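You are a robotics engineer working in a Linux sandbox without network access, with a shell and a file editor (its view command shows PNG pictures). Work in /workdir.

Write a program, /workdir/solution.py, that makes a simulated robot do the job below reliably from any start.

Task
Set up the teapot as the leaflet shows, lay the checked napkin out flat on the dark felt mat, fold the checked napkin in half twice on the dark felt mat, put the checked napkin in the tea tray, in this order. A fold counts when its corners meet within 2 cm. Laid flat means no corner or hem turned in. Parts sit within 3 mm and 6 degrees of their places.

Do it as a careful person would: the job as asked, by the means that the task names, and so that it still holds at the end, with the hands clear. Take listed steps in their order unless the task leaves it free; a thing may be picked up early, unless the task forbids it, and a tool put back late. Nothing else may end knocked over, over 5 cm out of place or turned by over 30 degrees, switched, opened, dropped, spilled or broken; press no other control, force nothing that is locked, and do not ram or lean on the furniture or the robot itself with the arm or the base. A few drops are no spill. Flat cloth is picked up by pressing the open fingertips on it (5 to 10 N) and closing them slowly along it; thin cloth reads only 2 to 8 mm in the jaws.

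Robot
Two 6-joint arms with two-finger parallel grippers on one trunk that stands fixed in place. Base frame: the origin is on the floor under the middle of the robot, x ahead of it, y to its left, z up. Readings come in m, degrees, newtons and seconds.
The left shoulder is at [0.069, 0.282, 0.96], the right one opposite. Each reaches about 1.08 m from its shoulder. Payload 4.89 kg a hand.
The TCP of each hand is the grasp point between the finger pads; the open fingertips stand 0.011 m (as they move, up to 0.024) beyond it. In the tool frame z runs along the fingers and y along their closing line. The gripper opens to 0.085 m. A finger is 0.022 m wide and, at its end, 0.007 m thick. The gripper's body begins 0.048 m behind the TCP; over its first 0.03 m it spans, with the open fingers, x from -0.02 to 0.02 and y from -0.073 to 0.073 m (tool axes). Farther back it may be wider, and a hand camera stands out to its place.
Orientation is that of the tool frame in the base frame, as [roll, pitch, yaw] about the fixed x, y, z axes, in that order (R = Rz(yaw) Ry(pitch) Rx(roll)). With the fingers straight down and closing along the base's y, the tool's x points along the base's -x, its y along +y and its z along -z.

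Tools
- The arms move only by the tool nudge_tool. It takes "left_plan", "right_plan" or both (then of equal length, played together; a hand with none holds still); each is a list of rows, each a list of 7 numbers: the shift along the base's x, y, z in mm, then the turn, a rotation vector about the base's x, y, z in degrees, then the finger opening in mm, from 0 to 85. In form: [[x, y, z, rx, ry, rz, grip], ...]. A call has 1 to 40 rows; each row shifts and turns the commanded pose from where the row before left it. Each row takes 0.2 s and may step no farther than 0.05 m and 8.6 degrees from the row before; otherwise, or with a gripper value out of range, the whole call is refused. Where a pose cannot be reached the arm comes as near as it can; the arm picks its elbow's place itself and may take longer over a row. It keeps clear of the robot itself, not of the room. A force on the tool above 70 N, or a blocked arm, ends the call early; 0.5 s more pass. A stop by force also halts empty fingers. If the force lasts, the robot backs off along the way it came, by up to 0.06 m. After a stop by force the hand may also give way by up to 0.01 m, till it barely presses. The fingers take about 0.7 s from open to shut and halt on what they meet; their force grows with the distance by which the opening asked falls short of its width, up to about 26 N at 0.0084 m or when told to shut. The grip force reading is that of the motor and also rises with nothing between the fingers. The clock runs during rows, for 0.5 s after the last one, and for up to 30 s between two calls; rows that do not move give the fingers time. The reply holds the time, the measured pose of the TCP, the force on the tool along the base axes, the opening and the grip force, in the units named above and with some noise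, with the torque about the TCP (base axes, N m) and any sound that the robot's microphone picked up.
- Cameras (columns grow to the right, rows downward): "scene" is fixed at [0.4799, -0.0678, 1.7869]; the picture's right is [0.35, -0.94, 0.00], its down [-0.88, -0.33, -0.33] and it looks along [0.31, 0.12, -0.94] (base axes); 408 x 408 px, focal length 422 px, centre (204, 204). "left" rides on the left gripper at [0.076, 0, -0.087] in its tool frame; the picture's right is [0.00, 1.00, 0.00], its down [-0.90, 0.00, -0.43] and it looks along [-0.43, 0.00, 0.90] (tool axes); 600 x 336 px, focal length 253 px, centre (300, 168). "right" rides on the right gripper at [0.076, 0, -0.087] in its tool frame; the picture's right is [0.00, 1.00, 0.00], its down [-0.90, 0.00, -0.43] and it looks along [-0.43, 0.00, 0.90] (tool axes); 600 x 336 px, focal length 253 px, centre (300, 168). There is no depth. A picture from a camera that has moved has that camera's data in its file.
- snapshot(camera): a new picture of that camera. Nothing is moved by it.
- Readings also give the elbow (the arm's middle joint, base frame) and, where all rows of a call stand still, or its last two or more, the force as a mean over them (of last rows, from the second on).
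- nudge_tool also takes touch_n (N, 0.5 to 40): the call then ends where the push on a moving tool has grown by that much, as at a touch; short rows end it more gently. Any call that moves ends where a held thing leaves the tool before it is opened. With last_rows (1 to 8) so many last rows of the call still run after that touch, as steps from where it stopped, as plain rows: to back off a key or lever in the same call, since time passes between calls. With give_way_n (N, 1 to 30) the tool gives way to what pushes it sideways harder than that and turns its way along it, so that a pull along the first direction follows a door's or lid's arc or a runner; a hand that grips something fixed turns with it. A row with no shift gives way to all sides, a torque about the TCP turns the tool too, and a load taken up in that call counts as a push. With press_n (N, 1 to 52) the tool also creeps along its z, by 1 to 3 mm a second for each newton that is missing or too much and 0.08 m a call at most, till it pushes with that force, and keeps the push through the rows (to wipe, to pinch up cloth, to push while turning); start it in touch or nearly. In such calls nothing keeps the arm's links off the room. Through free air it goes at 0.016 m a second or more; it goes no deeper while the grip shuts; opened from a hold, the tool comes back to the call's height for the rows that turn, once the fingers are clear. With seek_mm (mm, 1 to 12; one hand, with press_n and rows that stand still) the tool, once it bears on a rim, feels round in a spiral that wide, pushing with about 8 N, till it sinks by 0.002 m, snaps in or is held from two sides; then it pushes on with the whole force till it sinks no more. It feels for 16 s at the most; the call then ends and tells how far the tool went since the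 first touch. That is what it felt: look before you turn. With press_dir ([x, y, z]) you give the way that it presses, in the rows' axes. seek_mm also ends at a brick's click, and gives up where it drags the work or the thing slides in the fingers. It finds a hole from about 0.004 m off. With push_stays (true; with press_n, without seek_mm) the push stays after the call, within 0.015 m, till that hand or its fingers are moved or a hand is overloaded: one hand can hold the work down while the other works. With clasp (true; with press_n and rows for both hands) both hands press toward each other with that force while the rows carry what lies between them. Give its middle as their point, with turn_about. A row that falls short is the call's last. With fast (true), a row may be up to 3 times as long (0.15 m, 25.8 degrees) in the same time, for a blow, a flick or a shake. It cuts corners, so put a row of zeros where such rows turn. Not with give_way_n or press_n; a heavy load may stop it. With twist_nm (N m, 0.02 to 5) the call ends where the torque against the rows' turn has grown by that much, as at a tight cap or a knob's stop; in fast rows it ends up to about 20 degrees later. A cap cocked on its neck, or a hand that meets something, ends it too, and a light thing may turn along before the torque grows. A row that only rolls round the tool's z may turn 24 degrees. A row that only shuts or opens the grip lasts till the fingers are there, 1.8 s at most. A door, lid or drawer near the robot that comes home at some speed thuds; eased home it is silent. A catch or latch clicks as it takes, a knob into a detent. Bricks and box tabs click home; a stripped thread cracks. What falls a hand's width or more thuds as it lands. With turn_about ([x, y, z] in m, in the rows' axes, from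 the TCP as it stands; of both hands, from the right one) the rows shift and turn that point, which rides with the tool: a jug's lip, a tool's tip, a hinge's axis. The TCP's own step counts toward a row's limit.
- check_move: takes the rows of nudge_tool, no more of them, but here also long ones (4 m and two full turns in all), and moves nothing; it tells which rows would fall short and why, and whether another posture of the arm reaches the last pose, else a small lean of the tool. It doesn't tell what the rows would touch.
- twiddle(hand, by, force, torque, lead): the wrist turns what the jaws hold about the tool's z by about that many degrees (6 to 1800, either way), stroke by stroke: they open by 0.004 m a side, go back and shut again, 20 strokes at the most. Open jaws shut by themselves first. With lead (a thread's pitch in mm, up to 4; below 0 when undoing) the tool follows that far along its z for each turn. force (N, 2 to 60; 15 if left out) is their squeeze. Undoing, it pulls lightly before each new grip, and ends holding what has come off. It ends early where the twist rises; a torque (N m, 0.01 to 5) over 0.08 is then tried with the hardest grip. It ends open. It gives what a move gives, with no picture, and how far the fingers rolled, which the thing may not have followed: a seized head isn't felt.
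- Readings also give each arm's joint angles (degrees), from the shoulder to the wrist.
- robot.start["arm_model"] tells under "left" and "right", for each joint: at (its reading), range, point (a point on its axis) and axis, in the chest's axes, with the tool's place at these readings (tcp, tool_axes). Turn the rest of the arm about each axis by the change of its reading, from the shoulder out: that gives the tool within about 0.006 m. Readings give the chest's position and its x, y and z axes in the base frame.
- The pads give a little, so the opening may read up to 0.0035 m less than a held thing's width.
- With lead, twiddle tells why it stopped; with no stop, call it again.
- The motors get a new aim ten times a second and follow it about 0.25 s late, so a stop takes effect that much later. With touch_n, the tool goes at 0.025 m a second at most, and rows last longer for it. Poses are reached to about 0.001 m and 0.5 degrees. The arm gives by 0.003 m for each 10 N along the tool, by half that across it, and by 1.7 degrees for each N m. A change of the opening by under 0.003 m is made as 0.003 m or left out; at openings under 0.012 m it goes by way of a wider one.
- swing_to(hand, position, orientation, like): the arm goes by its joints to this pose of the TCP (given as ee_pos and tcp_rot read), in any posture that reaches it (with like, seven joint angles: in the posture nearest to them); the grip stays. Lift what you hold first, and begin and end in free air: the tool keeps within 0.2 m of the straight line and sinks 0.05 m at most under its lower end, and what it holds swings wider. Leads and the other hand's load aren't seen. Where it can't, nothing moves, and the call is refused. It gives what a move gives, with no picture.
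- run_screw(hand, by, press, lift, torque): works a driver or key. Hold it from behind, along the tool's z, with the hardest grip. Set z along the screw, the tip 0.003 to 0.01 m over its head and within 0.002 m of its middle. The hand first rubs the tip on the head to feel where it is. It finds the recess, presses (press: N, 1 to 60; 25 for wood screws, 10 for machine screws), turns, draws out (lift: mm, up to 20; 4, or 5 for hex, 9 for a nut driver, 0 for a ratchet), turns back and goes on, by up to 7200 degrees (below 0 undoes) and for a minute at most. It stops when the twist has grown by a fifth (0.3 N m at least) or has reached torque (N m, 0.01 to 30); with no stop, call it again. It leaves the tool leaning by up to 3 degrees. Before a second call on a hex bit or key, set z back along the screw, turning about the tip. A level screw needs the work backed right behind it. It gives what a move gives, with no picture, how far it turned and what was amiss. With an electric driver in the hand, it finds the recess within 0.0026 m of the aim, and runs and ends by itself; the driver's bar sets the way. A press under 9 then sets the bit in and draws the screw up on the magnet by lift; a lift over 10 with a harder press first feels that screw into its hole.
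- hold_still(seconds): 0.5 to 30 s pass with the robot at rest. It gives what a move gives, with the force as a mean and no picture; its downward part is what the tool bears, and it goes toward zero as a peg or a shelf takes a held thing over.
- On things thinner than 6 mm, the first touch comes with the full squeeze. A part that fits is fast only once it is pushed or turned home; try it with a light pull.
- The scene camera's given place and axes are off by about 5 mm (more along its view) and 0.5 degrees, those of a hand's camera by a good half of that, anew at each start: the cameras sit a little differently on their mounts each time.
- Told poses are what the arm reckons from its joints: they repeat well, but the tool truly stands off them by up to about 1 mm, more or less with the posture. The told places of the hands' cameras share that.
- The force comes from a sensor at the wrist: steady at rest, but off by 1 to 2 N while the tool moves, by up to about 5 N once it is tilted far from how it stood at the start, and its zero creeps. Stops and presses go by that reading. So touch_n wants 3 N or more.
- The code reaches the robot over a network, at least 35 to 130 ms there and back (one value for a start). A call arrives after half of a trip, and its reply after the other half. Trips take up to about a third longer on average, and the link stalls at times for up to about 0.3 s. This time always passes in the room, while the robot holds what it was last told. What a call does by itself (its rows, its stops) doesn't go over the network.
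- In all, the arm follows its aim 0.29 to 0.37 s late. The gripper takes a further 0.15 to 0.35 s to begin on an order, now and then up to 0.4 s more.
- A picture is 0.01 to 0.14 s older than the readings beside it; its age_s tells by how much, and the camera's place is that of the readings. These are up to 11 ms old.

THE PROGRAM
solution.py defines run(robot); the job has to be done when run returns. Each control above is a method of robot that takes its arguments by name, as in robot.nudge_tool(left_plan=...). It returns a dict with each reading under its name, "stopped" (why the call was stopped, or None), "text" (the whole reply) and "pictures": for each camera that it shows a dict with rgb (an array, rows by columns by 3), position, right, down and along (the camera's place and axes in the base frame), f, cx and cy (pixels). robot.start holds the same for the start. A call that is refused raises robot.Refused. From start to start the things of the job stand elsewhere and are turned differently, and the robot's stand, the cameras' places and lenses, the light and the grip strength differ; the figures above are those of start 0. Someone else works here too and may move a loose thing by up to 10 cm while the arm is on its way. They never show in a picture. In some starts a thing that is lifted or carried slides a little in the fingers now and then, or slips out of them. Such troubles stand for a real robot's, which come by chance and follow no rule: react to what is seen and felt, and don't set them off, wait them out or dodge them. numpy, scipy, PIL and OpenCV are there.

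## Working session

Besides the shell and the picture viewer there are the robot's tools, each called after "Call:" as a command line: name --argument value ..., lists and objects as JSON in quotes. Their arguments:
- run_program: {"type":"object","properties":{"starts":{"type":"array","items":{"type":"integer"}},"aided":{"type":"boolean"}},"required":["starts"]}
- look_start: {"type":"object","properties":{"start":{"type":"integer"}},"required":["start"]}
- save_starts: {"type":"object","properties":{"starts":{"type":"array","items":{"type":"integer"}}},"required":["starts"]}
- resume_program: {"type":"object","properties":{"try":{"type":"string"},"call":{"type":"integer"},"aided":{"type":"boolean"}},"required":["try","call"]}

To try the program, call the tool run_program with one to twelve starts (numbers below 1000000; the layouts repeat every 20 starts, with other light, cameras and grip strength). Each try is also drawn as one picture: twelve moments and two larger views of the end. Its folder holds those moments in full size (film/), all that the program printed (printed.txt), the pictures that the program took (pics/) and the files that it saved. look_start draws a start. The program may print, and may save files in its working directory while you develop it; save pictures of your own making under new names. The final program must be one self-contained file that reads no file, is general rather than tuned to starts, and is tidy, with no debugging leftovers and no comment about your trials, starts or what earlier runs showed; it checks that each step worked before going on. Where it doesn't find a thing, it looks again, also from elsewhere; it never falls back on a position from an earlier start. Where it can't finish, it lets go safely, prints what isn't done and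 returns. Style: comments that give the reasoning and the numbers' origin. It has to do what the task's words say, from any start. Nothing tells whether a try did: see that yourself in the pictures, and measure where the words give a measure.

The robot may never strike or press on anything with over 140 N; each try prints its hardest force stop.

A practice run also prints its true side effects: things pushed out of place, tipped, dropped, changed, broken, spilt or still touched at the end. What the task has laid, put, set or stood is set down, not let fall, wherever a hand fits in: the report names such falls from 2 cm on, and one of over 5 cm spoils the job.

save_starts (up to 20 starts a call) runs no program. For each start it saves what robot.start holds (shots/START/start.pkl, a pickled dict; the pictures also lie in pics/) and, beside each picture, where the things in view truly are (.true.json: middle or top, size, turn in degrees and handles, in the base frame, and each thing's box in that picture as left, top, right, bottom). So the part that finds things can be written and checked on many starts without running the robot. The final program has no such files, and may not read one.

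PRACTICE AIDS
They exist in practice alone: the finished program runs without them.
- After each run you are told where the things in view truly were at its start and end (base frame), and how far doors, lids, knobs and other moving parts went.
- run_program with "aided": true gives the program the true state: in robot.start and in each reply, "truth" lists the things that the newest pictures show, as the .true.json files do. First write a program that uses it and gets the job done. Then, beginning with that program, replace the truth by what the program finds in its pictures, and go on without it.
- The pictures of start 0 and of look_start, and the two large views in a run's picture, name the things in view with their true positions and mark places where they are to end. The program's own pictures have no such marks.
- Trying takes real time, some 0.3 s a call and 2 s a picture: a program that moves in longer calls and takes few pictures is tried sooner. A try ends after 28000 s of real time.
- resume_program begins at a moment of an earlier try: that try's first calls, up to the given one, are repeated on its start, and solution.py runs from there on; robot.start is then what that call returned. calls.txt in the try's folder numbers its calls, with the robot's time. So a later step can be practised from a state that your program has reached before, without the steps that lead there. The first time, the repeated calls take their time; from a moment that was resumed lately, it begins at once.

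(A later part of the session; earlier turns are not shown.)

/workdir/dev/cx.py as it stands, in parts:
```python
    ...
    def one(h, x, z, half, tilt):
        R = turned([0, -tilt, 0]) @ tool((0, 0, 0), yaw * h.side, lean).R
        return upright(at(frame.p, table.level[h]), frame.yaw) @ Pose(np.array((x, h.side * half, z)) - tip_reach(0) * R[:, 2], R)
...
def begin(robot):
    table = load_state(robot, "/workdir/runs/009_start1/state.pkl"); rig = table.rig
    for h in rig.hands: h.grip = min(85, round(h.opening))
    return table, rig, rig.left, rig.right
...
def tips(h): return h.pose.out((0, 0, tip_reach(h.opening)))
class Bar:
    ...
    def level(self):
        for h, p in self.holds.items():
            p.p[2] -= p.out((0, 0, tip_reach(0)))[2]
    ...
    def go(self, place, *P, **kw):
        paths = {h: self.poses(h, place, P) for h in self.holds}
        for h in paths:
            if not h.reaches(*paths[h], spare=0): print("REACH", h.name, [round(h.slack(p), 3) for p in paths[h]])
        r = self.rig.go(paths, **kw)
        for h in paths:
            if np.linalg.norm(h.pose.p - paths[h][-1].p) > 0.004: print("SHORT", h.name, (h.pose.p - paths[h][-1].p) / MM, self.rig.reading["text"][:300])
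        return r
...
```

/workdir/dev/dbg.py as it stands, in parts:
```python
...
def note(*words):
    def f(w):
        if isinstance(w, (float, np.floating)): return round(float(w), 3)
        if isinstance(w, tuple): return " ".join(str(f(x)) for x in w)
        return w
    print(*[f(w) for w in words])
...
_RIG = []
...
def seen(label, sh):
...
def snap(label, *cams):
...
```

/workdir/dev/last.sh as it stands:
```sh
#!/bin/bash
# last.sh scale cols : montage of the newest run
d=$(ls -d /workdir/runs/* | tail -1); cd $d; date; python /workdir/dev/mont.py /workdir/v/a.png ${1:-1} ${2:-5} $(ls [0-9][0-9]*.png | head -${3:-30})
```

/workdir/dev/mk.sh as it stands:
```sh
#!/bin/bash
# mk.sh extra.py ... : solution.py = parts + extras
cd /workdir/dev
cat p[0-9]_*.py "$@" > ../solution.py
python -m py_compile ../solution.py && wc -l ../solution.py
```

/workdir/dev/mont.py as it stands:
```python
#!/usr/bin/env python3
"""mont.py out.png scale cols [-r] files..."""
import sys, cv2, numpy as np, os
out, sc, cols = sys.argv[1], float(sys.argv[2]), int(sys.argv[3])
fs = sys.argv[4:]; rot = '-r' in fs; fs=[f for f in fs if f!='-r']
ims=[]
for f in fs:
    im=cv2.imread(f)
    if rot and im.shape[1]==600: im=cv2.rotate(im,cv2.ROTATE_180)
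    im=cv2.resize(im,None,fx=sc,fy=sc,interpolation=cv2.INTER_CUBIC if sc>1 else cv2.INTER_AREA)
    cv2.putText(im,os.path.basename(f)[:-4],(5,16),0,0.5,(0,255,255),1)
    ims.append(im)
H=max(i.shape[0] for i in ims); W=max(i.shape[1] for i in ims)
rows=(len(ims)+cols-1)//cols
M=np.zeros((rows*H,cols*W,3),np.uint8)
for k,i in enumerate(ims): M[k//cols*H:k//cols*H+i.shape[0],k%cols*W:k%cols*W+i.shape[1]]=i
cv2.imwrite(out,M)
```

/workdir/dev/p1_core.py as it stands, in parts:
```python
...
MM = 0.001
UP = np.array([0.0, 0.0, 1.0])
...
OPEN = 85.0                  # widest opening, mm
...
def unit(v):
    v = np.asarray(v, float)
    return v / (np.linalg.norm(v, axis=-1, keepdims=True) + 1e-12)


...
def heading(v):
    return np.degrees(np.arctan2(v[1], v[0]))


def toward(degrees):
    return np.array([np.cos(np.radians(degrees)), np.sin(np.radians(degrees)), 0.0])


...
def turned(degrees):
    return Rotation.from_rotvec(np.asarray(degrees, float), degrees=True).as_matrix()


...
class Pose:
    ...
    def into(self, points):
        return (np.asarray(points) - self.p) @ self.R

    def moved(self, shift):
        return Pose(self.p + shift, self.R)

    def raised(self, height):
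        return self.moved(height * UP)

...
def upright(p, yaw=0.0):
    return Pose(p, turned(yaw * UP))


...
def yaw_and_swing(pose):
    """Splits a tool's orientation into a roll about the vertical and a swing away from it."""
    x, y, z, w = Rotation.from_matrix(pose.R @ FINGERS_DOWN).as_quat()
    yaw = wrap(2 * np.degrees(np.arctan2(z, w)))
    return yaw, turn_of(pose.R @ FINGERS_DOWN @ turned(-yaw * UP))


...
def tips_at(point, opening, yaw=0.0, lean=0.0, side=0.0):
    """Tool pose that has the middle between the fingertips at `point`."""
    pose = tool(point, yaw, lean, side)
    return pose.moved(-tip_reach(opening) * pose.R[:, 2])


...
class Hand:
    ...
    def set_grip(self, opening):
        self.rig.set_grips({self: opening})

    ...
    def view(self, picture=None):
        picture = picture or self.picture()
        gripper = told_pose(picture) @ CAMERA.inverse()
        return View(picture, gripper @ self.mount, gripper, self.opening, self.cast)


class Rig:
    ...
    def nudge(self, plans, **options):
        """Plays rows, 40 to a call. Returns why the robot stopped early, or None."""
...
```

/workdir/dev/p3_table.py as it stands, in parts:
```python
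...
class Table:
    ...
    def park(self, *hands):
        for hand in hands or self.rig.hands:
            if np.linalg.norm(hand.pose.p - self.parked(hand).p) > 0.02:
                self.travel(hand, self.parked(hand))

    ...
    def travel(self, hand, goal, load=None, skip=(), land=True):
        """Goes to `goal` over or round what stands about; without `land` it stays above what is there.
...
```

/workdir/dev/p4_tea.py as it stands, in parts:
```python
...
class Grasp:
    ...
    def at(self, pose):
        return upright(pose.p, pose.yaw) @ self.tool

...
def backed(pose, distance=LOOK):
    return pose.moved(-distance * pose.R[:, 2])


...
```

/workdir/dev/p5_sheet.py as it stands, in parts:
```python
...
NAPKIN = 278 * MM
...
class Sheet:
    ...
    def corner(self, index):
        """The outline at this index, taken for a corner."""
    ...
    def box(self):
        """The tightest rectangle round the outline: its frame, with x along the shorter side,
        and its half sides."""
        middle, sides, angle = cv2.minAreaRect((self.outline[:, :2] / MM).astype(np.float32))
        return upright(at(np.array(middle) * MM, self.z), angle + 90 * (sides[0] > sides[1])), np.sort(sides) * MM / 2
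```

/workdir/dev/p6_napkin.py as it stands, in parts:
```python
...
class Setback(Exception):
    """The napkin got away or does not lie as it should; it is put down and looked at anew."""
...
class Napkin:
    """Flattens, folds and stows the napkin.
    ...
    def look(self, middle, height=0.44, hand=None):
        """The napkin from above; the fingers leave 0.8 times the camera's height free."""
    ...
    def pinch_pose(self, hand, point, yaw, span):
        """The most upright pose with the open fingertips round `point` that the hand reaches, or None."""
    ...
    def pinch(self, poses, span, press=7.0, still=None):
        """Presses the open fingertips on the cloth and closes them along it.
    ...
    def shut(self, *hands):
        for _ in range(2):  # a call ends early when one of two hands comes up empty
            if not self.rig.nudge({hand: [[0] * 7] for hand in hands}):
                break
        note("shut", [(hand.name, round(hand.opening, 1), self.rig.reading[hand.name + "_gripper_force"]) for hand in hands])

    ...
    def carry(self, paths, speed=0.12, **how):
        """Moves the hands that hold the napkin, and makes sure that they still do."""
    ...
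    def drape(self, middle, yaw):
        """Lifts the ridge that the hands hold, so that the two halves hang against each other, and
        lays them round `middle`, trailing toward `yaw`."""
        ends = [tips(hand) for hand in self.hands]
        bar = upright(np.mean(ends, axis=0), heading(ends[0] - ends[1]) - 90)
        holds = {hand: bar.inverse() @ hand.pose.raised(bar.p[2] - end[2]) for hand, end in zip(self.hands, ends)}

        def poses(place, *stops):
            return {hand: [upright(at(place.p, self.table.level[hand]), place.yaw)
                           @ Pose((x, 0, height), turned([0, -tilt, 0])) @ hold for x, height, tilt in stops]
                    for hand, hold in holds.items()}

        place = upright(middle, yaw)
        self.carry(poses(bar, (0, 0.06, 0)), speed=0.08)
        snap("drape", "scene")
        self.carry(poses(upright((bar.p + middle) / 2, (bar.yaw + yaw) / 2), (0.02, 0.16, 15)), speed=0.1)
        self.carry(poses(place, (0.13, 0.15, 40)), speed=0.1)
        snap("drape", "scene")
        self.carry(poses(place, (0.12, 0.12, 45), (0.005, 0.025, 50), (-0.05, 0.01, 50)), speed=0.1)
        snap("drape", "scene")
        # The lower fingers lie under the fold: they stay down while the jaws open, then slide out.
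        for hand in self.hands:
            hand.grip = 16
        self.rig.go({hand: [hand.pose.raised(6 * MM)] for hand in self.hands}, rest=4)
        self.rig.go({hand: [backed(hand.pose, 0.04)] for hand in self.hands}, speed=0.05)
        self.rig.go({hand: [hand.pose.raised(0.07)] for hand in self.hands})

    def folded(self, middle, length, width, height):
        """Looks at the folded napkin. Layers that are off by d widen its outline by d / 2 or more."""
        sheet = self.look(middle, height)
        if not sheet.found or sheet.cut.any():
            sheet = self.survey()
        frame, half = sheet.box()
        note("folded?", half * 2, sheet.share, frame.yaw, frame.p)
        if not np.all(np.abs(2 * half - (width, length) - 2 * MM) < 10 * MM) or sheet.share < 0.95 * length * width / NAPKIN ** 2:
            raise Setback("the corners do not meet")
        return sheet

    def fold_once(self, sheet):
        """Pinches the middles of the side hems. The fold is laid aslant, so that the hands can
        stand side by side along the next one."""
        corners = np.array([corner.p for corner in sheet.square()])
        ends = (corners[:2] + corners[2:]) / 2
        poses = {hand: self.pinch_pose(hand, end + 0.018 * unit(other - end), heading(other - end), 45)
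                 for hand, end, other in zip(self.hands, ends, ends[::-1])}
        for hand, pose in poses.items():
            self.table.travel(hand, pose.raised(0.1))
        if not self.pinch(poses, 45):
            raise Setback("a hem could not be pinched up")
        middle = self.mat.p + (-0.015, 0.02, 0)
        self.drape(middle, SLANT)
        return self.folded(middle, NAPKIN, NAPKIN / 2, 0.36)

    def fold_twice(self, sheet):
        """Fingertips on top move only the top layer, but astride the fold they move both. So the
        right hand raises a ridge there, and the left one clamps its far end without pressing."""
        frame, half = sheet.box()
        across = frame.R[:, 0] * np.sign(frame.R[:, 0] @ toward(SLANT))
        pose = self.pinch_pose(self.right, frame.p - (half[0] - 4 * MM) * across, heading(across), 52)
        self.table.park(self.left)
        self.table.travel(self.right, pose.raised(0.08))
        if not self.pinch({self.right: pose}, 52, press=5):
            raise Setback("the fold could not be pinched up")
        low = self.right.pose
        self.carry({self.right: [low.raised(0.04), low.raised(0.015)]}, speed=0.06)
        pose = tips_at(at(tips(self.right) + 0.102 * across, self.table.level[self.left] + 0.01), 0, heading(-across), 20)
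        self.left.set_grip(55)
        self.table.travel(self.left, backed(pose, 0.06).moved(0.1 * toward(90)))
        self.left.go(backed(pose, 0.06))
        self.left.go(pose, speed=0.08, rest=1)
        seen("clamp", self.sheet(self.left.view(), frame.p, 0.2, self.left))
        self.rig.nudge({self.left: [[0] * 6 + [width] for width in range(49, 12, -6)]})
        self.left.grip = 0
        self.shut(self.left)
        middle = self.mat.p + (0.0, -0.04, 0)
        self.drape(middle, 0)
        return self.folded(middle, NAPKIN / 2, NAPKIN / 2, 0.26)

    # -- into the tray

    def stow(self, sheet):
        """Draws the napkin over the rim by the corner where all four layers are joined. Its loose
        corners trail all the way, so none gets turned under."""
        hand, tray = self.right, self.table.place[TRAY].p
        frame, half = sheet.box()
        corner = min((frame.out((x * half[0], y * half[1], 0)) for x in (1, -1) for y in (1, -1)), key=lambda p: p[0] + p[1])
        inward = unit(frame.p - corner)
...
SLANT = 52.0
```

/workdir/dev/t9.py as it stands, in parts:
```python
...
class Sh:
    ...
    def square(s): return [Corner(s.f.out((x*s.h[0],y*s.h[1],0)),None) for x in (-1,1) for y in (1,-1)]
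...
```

View /workdir/v/a.png

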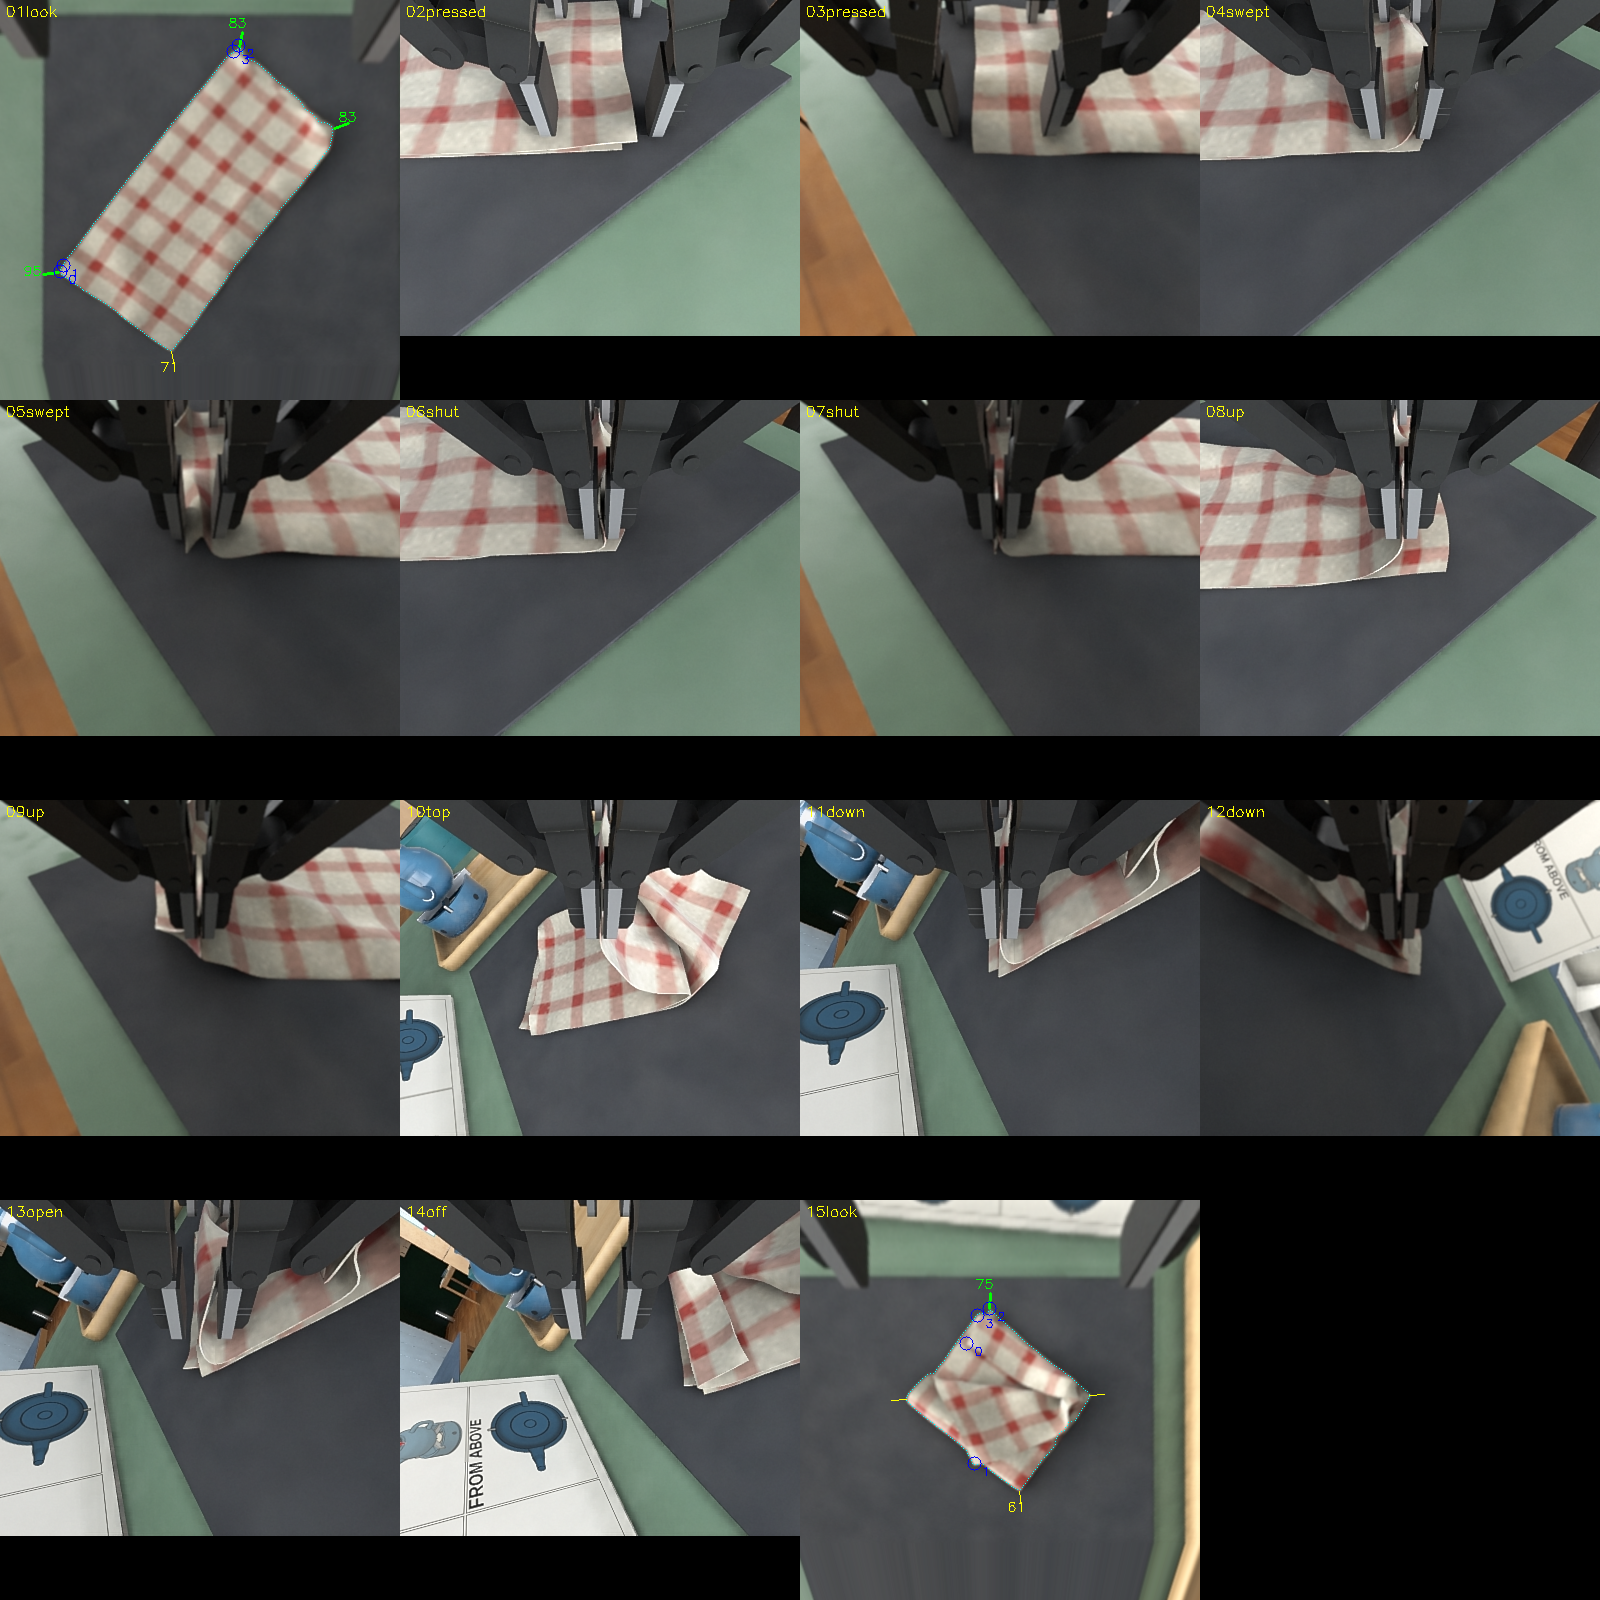

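```bash
cd /workdir/dev; cat > c30.py <<'EOF'
def run(robot):
    table, rig, L, R = begin(robot)
    n = Napkin(table); _RIG[:] = [None, rig]
    R.grip = 0
    low = R.pose
    yaw = yaw_and_swing(low)[0]; across = toward(yaw); tip = tips(R)
    span, lean = 44, 20
    try:
        n.carry({R: [tips_at(tip + 0.028 * UP, 0, yaw, 32)]}, speed=0.06)
        hem = tip + 0.125 * across
        L.set_grip(85)
        def pose(hem):
            return tips_at(at(hem - 0.016 * across, table.level[L] + 11 * MM * np.sin(np.radians(lean))), span, yaw - 180, lean)
        table.travel(L, pose(hem).raised(0.07).moved(0.05 * across)); L.go(pose(hem).raised(0.06))
        close = n.sheet(L.view(), hem, 0.16, L); seen("close", close); snap("a", "left")
        q = upright(tip, yaw).into(close.outline)
        q = q[(q[:, 0] > 0.09) & (np.abs(np.abs(q[:, 1]) - span * MM / 2 - 0.003) < 0.006)]
        print("hem", np.sort(q[:, 0]) / MM)
        hem = tip + np.median(q[:, 0]) * across
        g = pose(hem)
        L.set_grip(span); L.go(g.raised(0.03).moved(0.015 * across), g.raised(0.008).moved(0.01 * across), g.raised(0.004), speed=0.06, rest=1); snap("b", "left")
        widths = np.linspace(span, 17, int((span - 17) / 4) + 1)
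        rig.nudge({L: [[0] * 6 + [span]] * 5 + [[0] * 6 + [w] for w in widths[1:]] + [[0] * 6 + [17]] * 3}, press_n=6, press_dir=[0, 0, -1]); snap("c", "left")
        rig.nudge({L: [[0, 0, 4, 0, 0, 0, 17], [0] * 6 + [17]]}); L.grip = 0
        n.shut(L); snap("d", "left")
        n.carry({R: [tips_at(tip + 0.025 * UP, 0, yaw, 12)], L: [L.pose.raised(0.025)]}, speed=0.06); snap("e", "left", "right")
        middle = n.mat.p + (0, -0.04, 0)
        n.drape(middle, 0)
        sheet = n.look(middle, 0.30)
    except (Stuck, Setback) as e:
        print("STUCK", e)
EOF
./mk.sh dbg.py cx.py c30.py
```

```text
1997 ../solution.py
```

Call:
resume_program --try "039_start1" --call 338 --aided true

```text
start 1: the program ran to its end; ended at 648 s after 32 calls; force stops 0; side effects: none; picture: runs/044_start1/film.png
truly, at the start (base frame, m): tealight glass middle [0.716, -0.19, 0.749], turned 104.0 degrees; tealight middle [0.701, -0.1, 0.751], turned 128.0 degrees; warmer cross middle [0.724, 0.044, 0.75], turned -48.0 degrees; teapot middle [0.907, 0.044, 0.781], turned 112.0 degrees; tea infuser middle [0.791, -0.19, 0.773], turned -86.0 degrees; teapot lid middle [0.853, -0.113, 0.759], turned 176.0 degrees; checked napkin middle [0.797, 0.299, 0.758], its own corners [[0.742, 0.395, 0.757], [0.775, 0.283, 0.741], [0.828, 0.185, 0.741], [0.843, 0.395, 0.741]], 33% lying open; dark felt mat top [0.828, -0.03, 0.743], turned 180.0 degrees; tea tray top [0.843, -0.36, 0.746], turned 180.0 degrees; tea tray middle [0.843, -0.36, 0.752], turned -90.0 degrees
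truly, at the end (base frame, m): tealight glass middle [0.97, -0.36, 0.758], turned 74.0 degrees; tealight middle [0.97, -0.36, 0.764], turned 105.0 degrees; warmer cross middle [0.97, -0.361, 0.789], turned -90.0 degrees; teapot middle [0.97, -0.358, 0.834], turned -90.0 degrees; tea infuser middle [0.971, -0.359, 0.852], turned -100.0 degrees; teapot lid middle [0.972, -0.359, 0.891], turned 159.0 degrees; checked napkin middle [0.831, -0.067, 0.751], its own corners [[0.874, 0.001, 0.744], [0.897, -0.001, 0.745], [0.905, -0.008, 0.751], [0.88, -0.005, 0.746]], 27% lying open; dark felt mat top [0.828, -0.03, 0.743], turned 180.0 degrees; tea tray top [0.843, -0.36, 0.746], turned 180.0 degrees; tea tray middle [0.843, -0.36, 0.752], turned -90.0 degrees; tea set leaflet middle [1.158, 0.004, 0.873], turned -95.0 degrees; tea warmer middle [0.971, -0.36, 0.768], turned -90.0 degrees
01close t 608.1 open 0.48 top 0.797 K [[751, 106, 748], [748, 115, 744], [957, -59, 750], [943, -46, 745]] near 20.0 all 272.0
02a t 608.1 open 0.48 K [[751, 106, 748], [748, 115, 744], [957, -59, 750], [943, -46, 745]] tips [[857, 40, 817], [787, -50, 777]] w [85.1, 2.0]
hem [114.9351 115.1287 115.3289 115.5035 115.6968 115.8904 115.9218 115.9723 116.0269 116.0945 116.2361 116.5064 117.5981 117.6356 117.6455 117.6965 117.7145 117.7448 117.8027 117.8051 117.8182 117.8863
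 117.9042 117.9858 118.0039]
03b t 612.2 open 0.48 K [[751, 106, 748], [748, 115, 744], [957, -59, 751], [942, -46, 745]] tips [[850, 30, 749], [787, -50, 777]] w [44.0, 2.0]
04c t 615.9 open 0.45 K [[769, 107, 747], [762, 115, 744], [954, -43, 750], [937, -30, 745]] tips [[849, 30, 746], [787, -50, 777]] w [14.8, 2.0]
shut [('left', 2.8, 9.6)]
05d t 622.8 open 0.44 K [[780, 105, 745], [763, 115, 744], [952, -35, 750], [935, -24, 745]] tips [[849, 30, 749], [787, -50, 777]] w [2.8, 2.0]
06e t 624.4 open 0.43 K [[794, 106, 746], [768, 115, 744], [950, -30, 750], [933, -19, 745]] tips [[849, 30, 773], [788, -51, 775]] w [2.8, 2.0]
08drape t 625.9 open 0.38 K [[812, 97, 744], [786, 110, 744], [941, -17, 750], [920, -1, 746]] tips [[849, 30, 802], [788, -51, 801]] w [2.8, 2.0]
09drape t 630.5 open 0.13 K [[948, 7, 797], [978, -2, 769], [998, -9, 776], [990, -4, 814]] tips [[958, -21, 892], [958, -123, 892]] w [2.8, 2.0]
10drape t 634.1 open 0.26 K [[874, 1, 744], [896, -1, 745], [904, -8, 751], [872, -6, 747]] tips [[778, -20, 751], [779, -121, 751]] w [2.8, 2.0]
11look t 648.0 open 0.27 top 0.769 K [[874, 1, 744], [897, -1, 745], [905, -8, 751], [880, -5, 746]] near 12.0 all 33.0
```

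```bash
/workdir/dev/last.sh 1 4
```

```text
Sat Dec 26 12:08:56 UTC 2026
```

View /workdir/v/a.png

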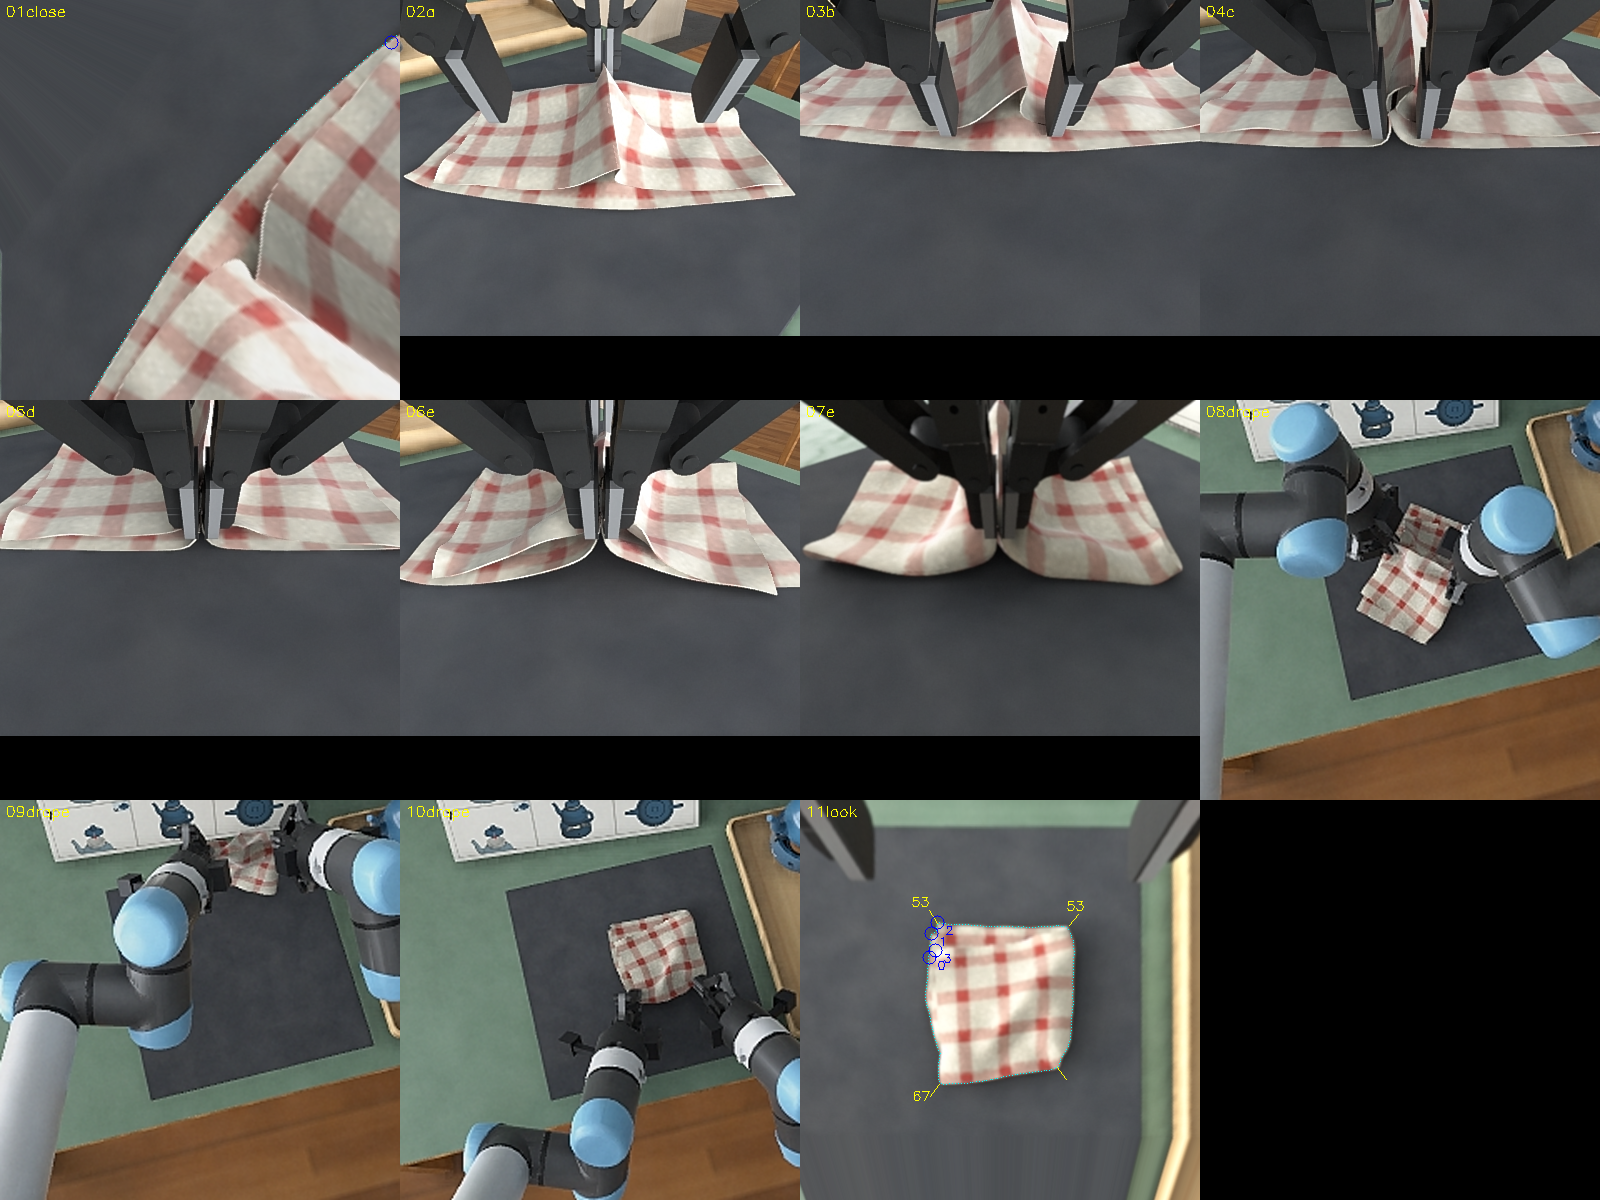

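```bash
cd /workdir/dev; python - <<'EOF'
s=open('p6_napkin.py').read()
a=s.index("    def fold_once(self, sheet):"); b=s.index("    # -- into the tray")
s=s[:a]+'''    def fold_once(self, sheet):
        """Pinches the side hems just beyond their middles, so that the lower layer shows by 9 mm.
        The fold is laid aslant, so that the hands can stand side by side along the next one."""
        corners = np.array([corner.p for corner in sheet.square()])
        ends = (corners[:2] + corners[2:]) / 2 + 3.5 * MM * unit(corners[2:] - corners[:2])
        poses = {hand: self.pinch_pose(hand, end + 0.018 * unit(other - end), heading(other - end), 45)
                 for hand, end, other in zip(self.hands, ends, ends[::-1])}
        for hand, pose in poses.items():
            self.table.travel(hand, pose.raised(0.1))
        if not self.pinch(poses, 45):
            raise Setback("a hem could not be pinched up")
        middle = self.mat.p + (-0.015, 0.02, 0)
        self.drape(middle, SLANT)
        return self.folded(middle, NAPKIN, NAPKIN / 2, 0.36)

    def fold_twice(self, sheet):
        """Fingertips on top move only the top layer. So they lean, and bear with one edge on the
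        first fold and on the lower layer's hem; the top layer rides along."""
        frame, half = sheet.box()
        across = frame.R[:, 0] * np.sign(frame.R[:, 0] @ toward(SLANT))
        span, poses = 48, {}
        for hand, lean, inset in (self.left, 15, 1.5 * MM), (self.right, 10, 1.5 * MM):
            edge = upright(at(frame.p + hand.side * half[0] * across, self.table.level[hand]), heading(-hand.side * across))
            pose = edge @ tips_at((inset, 0, 0) + 11 * MM * turned([0, -lean, 0])[:, 0], span, 0, lean)
            hand.set_grip(OPEN)
            self.table.travel(hand, backed(pose, 0.07))
            close = self.sheet(hand.view(), edge.p, 0.06, hand)
            seen("close", close)
            x, y, _ = edge.into(close.outline).T if close.found else np.zeros((3, 0))
            under = (np.abs(x) < 0.015) & (np.abs(np.abs(y) - span * MM / 2) < 0.006)
            if not under.any():
                raise Setback("the napkin has moved")
            note("edge", hand.name, np.percentile(x[under], [0, 50, 100]) / MM)
            poses[hand] = pose.moved(np.median(x[under]) * edge.R[:, 0])
        if not self.pinch(poses, span, press=5):
            raise Setback("the fold could not be pinched up")
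        snap("f2", "left", "right")
        middle = self.mat.p + (0.0, -0.04, 0)
        self.drape(middle, 0)
        return self.folded(middle, NAPKIN / 2, NAPKIN / 2, 0.3)

'''+s[b:]
s=s.replace("""        widths = np.linspace(span, 17, int((span - 17) / 4) + 1)
        plans = {}""","""        snap("touch", *(hand.name for hand in poses))
        widths = np.linspace(span, 17, int((span - 17) / 4) + 1)
        plans = {}""")
s=s.replace("""        if not np.all(np.abs(2 * half - (width, length) - 2 * MM) < 10 * MM) or sheet.share < 0.95 * length * width / NAPKIN ** 2:""","""        if not np.all(np.abs(2 * half - (width, length) - 4 * MM) < 14 * MM) or sheet.share < 0.93 * length * width / NAPKIN ** 2:""")
s=s.replace("""        snap("drape", "scene")
        self.carry(poses(upright""","""        self.carry(poses(upright""")
open('p6_napkin.py','w').write(s)
EOF
cat c25.py; sed -n 298,308p ../runs/037_start1/calls.txt
cat > c31.py <<'EOF'
def run(robot):
    table, rig, L, R = begin(robot)
    n = Napkin(table); _RIG[:] = [None, rig]
    try:
        n.fold_twice(n.fold_once(n.look(n.mat.p)))
    except (Stuck, Setback) as e:
        print("STUCK", e)
EOF
./mk.sh dbg.py cx.py c31.py
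```

```text
def run(robot):
    table, rig, L, R = begin(robot)
    n = Napkin(table); _RIG[:] = [None, rig]
    try:
        sh = n.look(n.mat.p); n.is_flat(sh)
        n.stow(n.fold_twice(n.fold_once(sh)))
    except (Stuck, Setback) as e:
        print("STUCK", e)
298 518.2 s snapshot
299 519.5 s nudge_tool
300 523.3 s nudge_tool
301 525.6 s nudge_tool
302 526.7 s nudge_tool
303 526.8 s snapshot
1974 ../solution.py
```

Call:
resume_program --try "037_start1" --call 303 --aided true

```text
start 1: the program ran to its end; ended at 620 s after 56 calls; force stops 0; side effects: none; picture: runs/045_start1/film.png
truly, at the start (base frame, m): tealight glass middle [0.716, -0.19, 0.749], turned 104.0 degrees; tealight middle [0.701, -0.1, 0.751], turned 128.0 degrees; warmer cross middle [0.724, 0.044, 0.75], turned -48.0 degrees; teapot middle [0.907, 0.044, 0.781], turned 112.0 degrees; tea infuser middle [0.791, -0.19, 0.773], turned -86.0 degrees; teapot lid middle [0.853, -0.113, 0.759], turned 176.0 degrees; checked napkin middle [0.797, 0.299, 0.758], its own corners [[0.742, 0.395, 0.757], [0.775, 0.283, 0.741], [0.828, 0.185, 0.741], [0.843, 0.395, 0.741]], 33% lying open; dark felt mat top [0.828, -0.03, 0.743], turned 180.0 degrees; tea tray top [0.843, -0.36, 0.746], turned 180.0 degrees; tea tray middle [0.843, -0.36, 0.752], turned -90.0 degrees
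truly, at the end (base frame, m): tealight glass middle [0.97, -0.36, 0.758], turned 74.0 degrees; tealight middle [0.97, -0.36, 0.764], turned 105.0 degrees; warmer cross middle [0.97, -0.361, 0.789], turned -90.0 degrees; teapot middle [0.97, -0.358, 0.834], turned -90.0 degrees; tea infuser middle [0.971, -0.359, 0.852], turned -100.0 degrees; teapot lid middle [0.972, -0.359, 0.891], turned 159.0 degrees; checked napkin middle [0.852, -0.095, 0.752], its own corners [[0.904, -0.018, 0.744], [0.887, -0.111, 0.743], [0.942, -0.073, 0.744], [0.902, -0.017, 0.744]], 31% lying open; dark felt mat top [0.828, -0.03, 0.743], turned 180.0 degrees; tea tray top [0.843, -0.36, 0.746], turned 180.0 degrees; tea tray middle [0.843, -0.36, 0.752], turned -90.0 degrees; tea set leaflet middle [1.158, 0.004, 0.873], turned -95.0 degrees; tea warmer middle [0.971, -0.36, 0.768], turned -90.0 degrees
01look t 529.9 open 1.0 top 0.75 K [[950, 122, 744], [676, 95, 745], [698, -180, 744], [971, -154, 744]] near 275.0 all 393.0
02touch t 542.0 open 1.0 K [[950, 122, 744], [676, 95, 745], [698, -180, 744], [971, -154, 744]] tips [[818, 92, 746], [836, -150, 745]] w [44.8, 45.1]
shut [('left', 2.0, 21.0), ('right', 2.0, 21.0)]
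04drape t 555.6 open 0.16 K [[800, 203, 777], [781, 162, 771], [1005, 7, 773], [1009, 24, 773]] tips [[799, 166, 892], [988, 17, 891]] w [2.0, 2.0]
05drape t 559.2 open 0.51 K [[746, 131, 749], [754, 129, 744], [967, -44, 751], [964, -39, 748]] tips [[687, 24, 752], [879, -126, 752]] w [2.0, 2.0]
06look t 573.6 open 0.52 top 0.756 K [[746, 131, 749], [754, 129, 744], [967, -44, 751], [964, -38, 748]] near 10.0 all 282.0
folded? [0.1434 0.2872] 0.499 51.579 [ 0.8181 -0.0055  0.7435]
07close t 580.3 open 0.52 top 0.756 K [[746, 131, 749], [754, 129, 744], [967, -44, 751], [964, -38, 748]] near 10.0 all 282.0
edge left [1.9936 2.1537 2.3547]
08close t 583.9 open 0.52 top 0.756 K [[746, 131, 749], [754, 129, 744], [967, -44, 751], [964, -38, 748]] near 10.0 all 282.0
edge right [6.8515 7.7316 8.2523]
09touch t 588.2 open 0.53 K [[746, 131, 749], [754, 129, 744], [967, -44, 751], [964, -38, 748]] tips [[853, 39, 748], [786, -46, 747]] w [47.9, 48.4]
shut [('left', 2.0, 20.7), ('right', 2.0, 20.5)]
11f2 t 596.1 open 0.48 K [[765, 121, 745], [751, 123, 744], [960, -51, 752], [952, -31, 744]] tips [[854, 39, 748], [786, -45, 748]] w [2.0, 2.0]
13drape t 602.4 open 0.16 K [[949, -9, 770], [894, -112, 744], [941, -77, 744], [983, -11, 780]] tips [[958, -17, 892], [958, -125, 891]] w [2.0, 2.0]
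14drape t 606.0 open 0.3 K [[904, -18, 744], [887, -110, 743], [942, -73, 747], [902, -17, 744]] tips [[779, -17, 751], [778, -125, 752]] w [2.0, 2.0]
15look t 619.6 open 0.31 top 0.776 K [[904, -18, 744], [887, -111, 743], [942, -73, 744], [902, -17, 744]] near 67.0 all 95.0
folded? [0.1759 0.1823] 0.308 85.822 [ 0.8497 -0.0971  0.7435]
STUCK the corners do not meet
```

```bash
/workdir/dev/last.sh 1 4
```

```text
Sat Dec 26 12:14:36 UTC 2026
```

View /workdir/v/a.png

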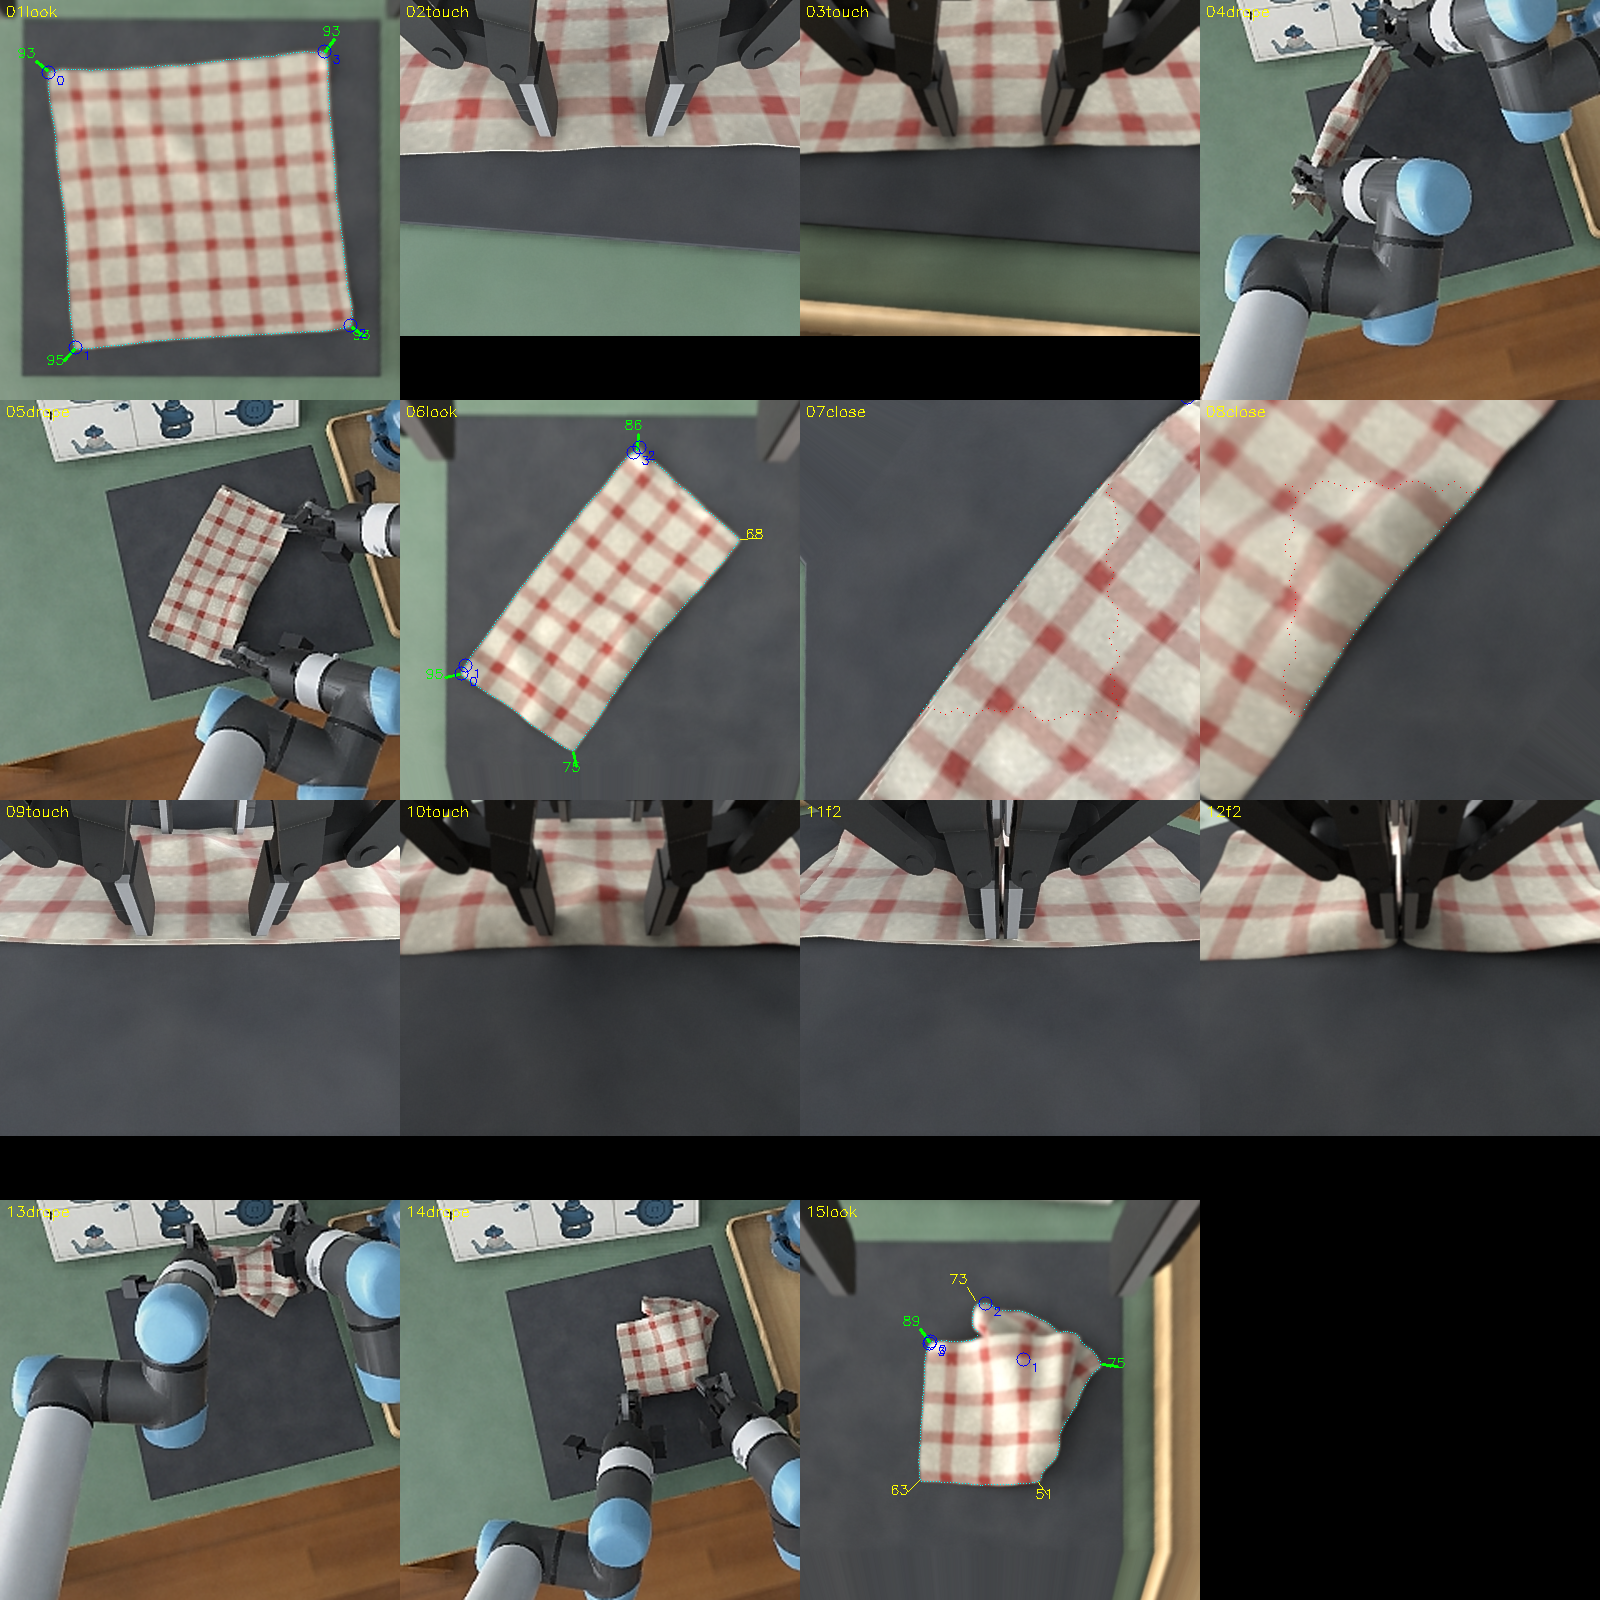

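```bash
cd /workdir/dev; grep -n "573.6\|576\." ../runs/045_start1/calls.txt; python - <<'EOF'
s=open('p6_napkin.py').read()
s=s.replace("""        span, poses = 48, {}
        for hand, lean, inset in (self.left, 15, 1.5 * MM), (self.right, 10, 1.5 * MM):""","""        span, poses = 48, {}
        start = frame.p - (half[0] - 0.035) * across
        pose = self.pinch_pose(self.right, start, heading(across), 70)
        self.table.park(self.left)
        self.right.set_grip(70)
        self.table.travel(self.right, pose.raised(0.05))
        self.right.go(pose.raised(4 * MM), speed=0.08, rest=1)
        self.rig.nudge({self.right: [[0] * 6 + [70]] * 5 + [[*-2 * across, 0, 0, 0, 70]] * 5 + [[0] * 6 + [70]] * 2}, press_n=3, press_dir=[0, 0, -1])
        snap("drawn", "right")
        self.right.go(self.right.pose.raised(0.05), speed=0.08)
        for hand, lean, inset in (self.right, 10, 1 * MM), (self.left, 15, 0.5 * MM):""")
open('p6_napkin.py','w').write(s)
EOF
cat > c32.py <<'EOF'
def run(robot):
    table, rig, L, R = begin(robot)
    n = Napkin(table); _RIG[:] = [None, rig]
    try:
        n.fold_twice(n.look(n.mat.p + (-0.015, 0.02, 0), 0.36))
    except (Stuck, Setback) as e:
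        print("STUCK", e)
EOF
./mk.sh dbg.py cx.py c32.py
```

```text
329:329 573.6 s nudge_tool
330:330 573.6 s snapshot
1983 ../solution.py
```

Call:
resume_program --try "045_start1" --call 330 --aided true

```text
start 1: the program ran to its end; ended at 632 s after 39 calls; force stops 0; side effects: none; picture: runs/046_start1/film.png
truly, at the start (base frame, m): tealight glass middle [0.716, -0.19, 0.749], turned 104.0 degrees; tealight middle [0.701, -0.1, 0.751], turned 128.0 degrees; warmer cross middle [0.724, 0.044, 0.75], turned -48.0 degrees; teapot middle [0.907, 0.044, 0.781], turned 112.0 degrees; tea infuser middle [0.791, -0.19, 0.773], turned -86.0 degrees; teapot lid middle [0.853, -0.113, 0.759], turned 176.0 degrees; checked napkin middle [0.797, 0.299, 0.758], its own corners [[0.742, 0.395, 0.757], [0.775, 0.283, 0.741], [0.828, 0.185, 0.741], [0.843, 0.395, 0.741]], 33% lying open; dark felt mat top [0.828, -0.03, 0.743], turned 180.0 degrees; tea tray top [0.843, -0.36, 0.746], turned 180.0 degrees; tea tray middle [0.843, -0.36, 0.752], turned -90.0 degrees
truly, at the end (base frame, m): tealight glass middle [0.97, -0.36, 0.758], turned 74.0 degrees; tealight middle [0.97, -0.36, 0.764], turned 105.0 degrees; warmer cross middle [0.97, -0.361, 0.789], turned -90.0 degrees; teapot middle [0.97, -0.358, 0.834], turned -90.0 degrees; tea infuser middle [0.971, -0.359, 0.852], turned -100.0 degrees; teapot lid middle [0.972, -0.359, 0.891], turned 159.0 degrees; checked napkin middle [0.834, -0.074, 0.747], its own corners [[0.898, -0.013, 0.744], [0.905, -0.012, 0.75], [0.905, -0.018, 0.753], [0.898, -0.015, 0.751]], 27% lying open; dark felt mat top [0.828, -0.03, 0.743], turned 180.0 degrees; tea tray top [0.843, -0.36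, 0.746], turned 180.0 degrees; tea tray middle [0.843, -0.36, 0.752], turned -90.0 degrees; tea set leaflet middle [1.158, 0.004, 0.873], turned -95.0 degrees; tea warmer middle [0.971, -0.36, 0.768], turned -90.0 degrees
01look t 576.7 open 0.52 top 0.756 K [[746, 131, 749], [754, 129, 744], [967, -44, 751], [964, -38, 748]] near 10.0 all 282.0
02drawn t 585.5 open 0.52 K [[747, 126, 749], [754, 127, 744], [965, -45, 751], [959, -40, 748]] tips [[420, 449, 986], [790, -43, 745]] w [16.0, 70.8]
03close t 589.7 open 0.52 top 0.756 K [[747, 126, 749], [754, 127, 744], [965, -45, 751], [959, -40, 748]] near 9.0 all 277.0
edge right [0.8619 1.512  2.4961]
04close t 596.5 open 0.52 top 0.756 K [[747, 126, 749], [754, 127, 744], [965, -45, 751], [959, -40, 748]] near 9.0 all 277.0
edge left [5.5306 6.0557 6.5007]
05touch t 600.9 open 0.52 K [[747, 126, 750], [754, 127, 744], [965, -45, 751], [959, -40, 748]] tips [[852, 37, 748], [783, -52, 747]] w [48.4, 48.4]
shut [('right', 2.0, 20.7), ('left', 2.8, 20.9)]
07f2 t 608.7 open 0.46 K [[766, 119, 749], [767, 121, 744], [954, -32, 750], [948, -30, 749]] tips [[852, 36, 749], [783, -51, 748]] w [2.8, 2.0]
09drape t 615.0 open 0.1 K [[948, -14, 772], [971, -14, 767], [979, -15, 769], [974, -15, 781]] tips [[958, -15, 892], [958, -127, 892]] w [2.8, 2.0]
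10drape t 618.6 open 0.27 K [[898, -14, 744], [905, -13, 750], [905, -18, 753], [898, -16, 751]] tips [[778, -15, 752], [778, -127, 752]] w [2.8, 2.0]
11look t 632.3 open 0.27 top 0.769 K [[898, -13, 744], [905, -12, 750], [905, -18, 753], [898, -15, 751]] near 7.0 all 12.0
folded? [0.1446 0.1501] 0.258 85.012 [ 0.8298 -0.0768  0.7435]
```

```bash
/workdir/dev/last.sh 1 4
```

```text
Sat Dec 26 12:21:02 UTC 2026
```

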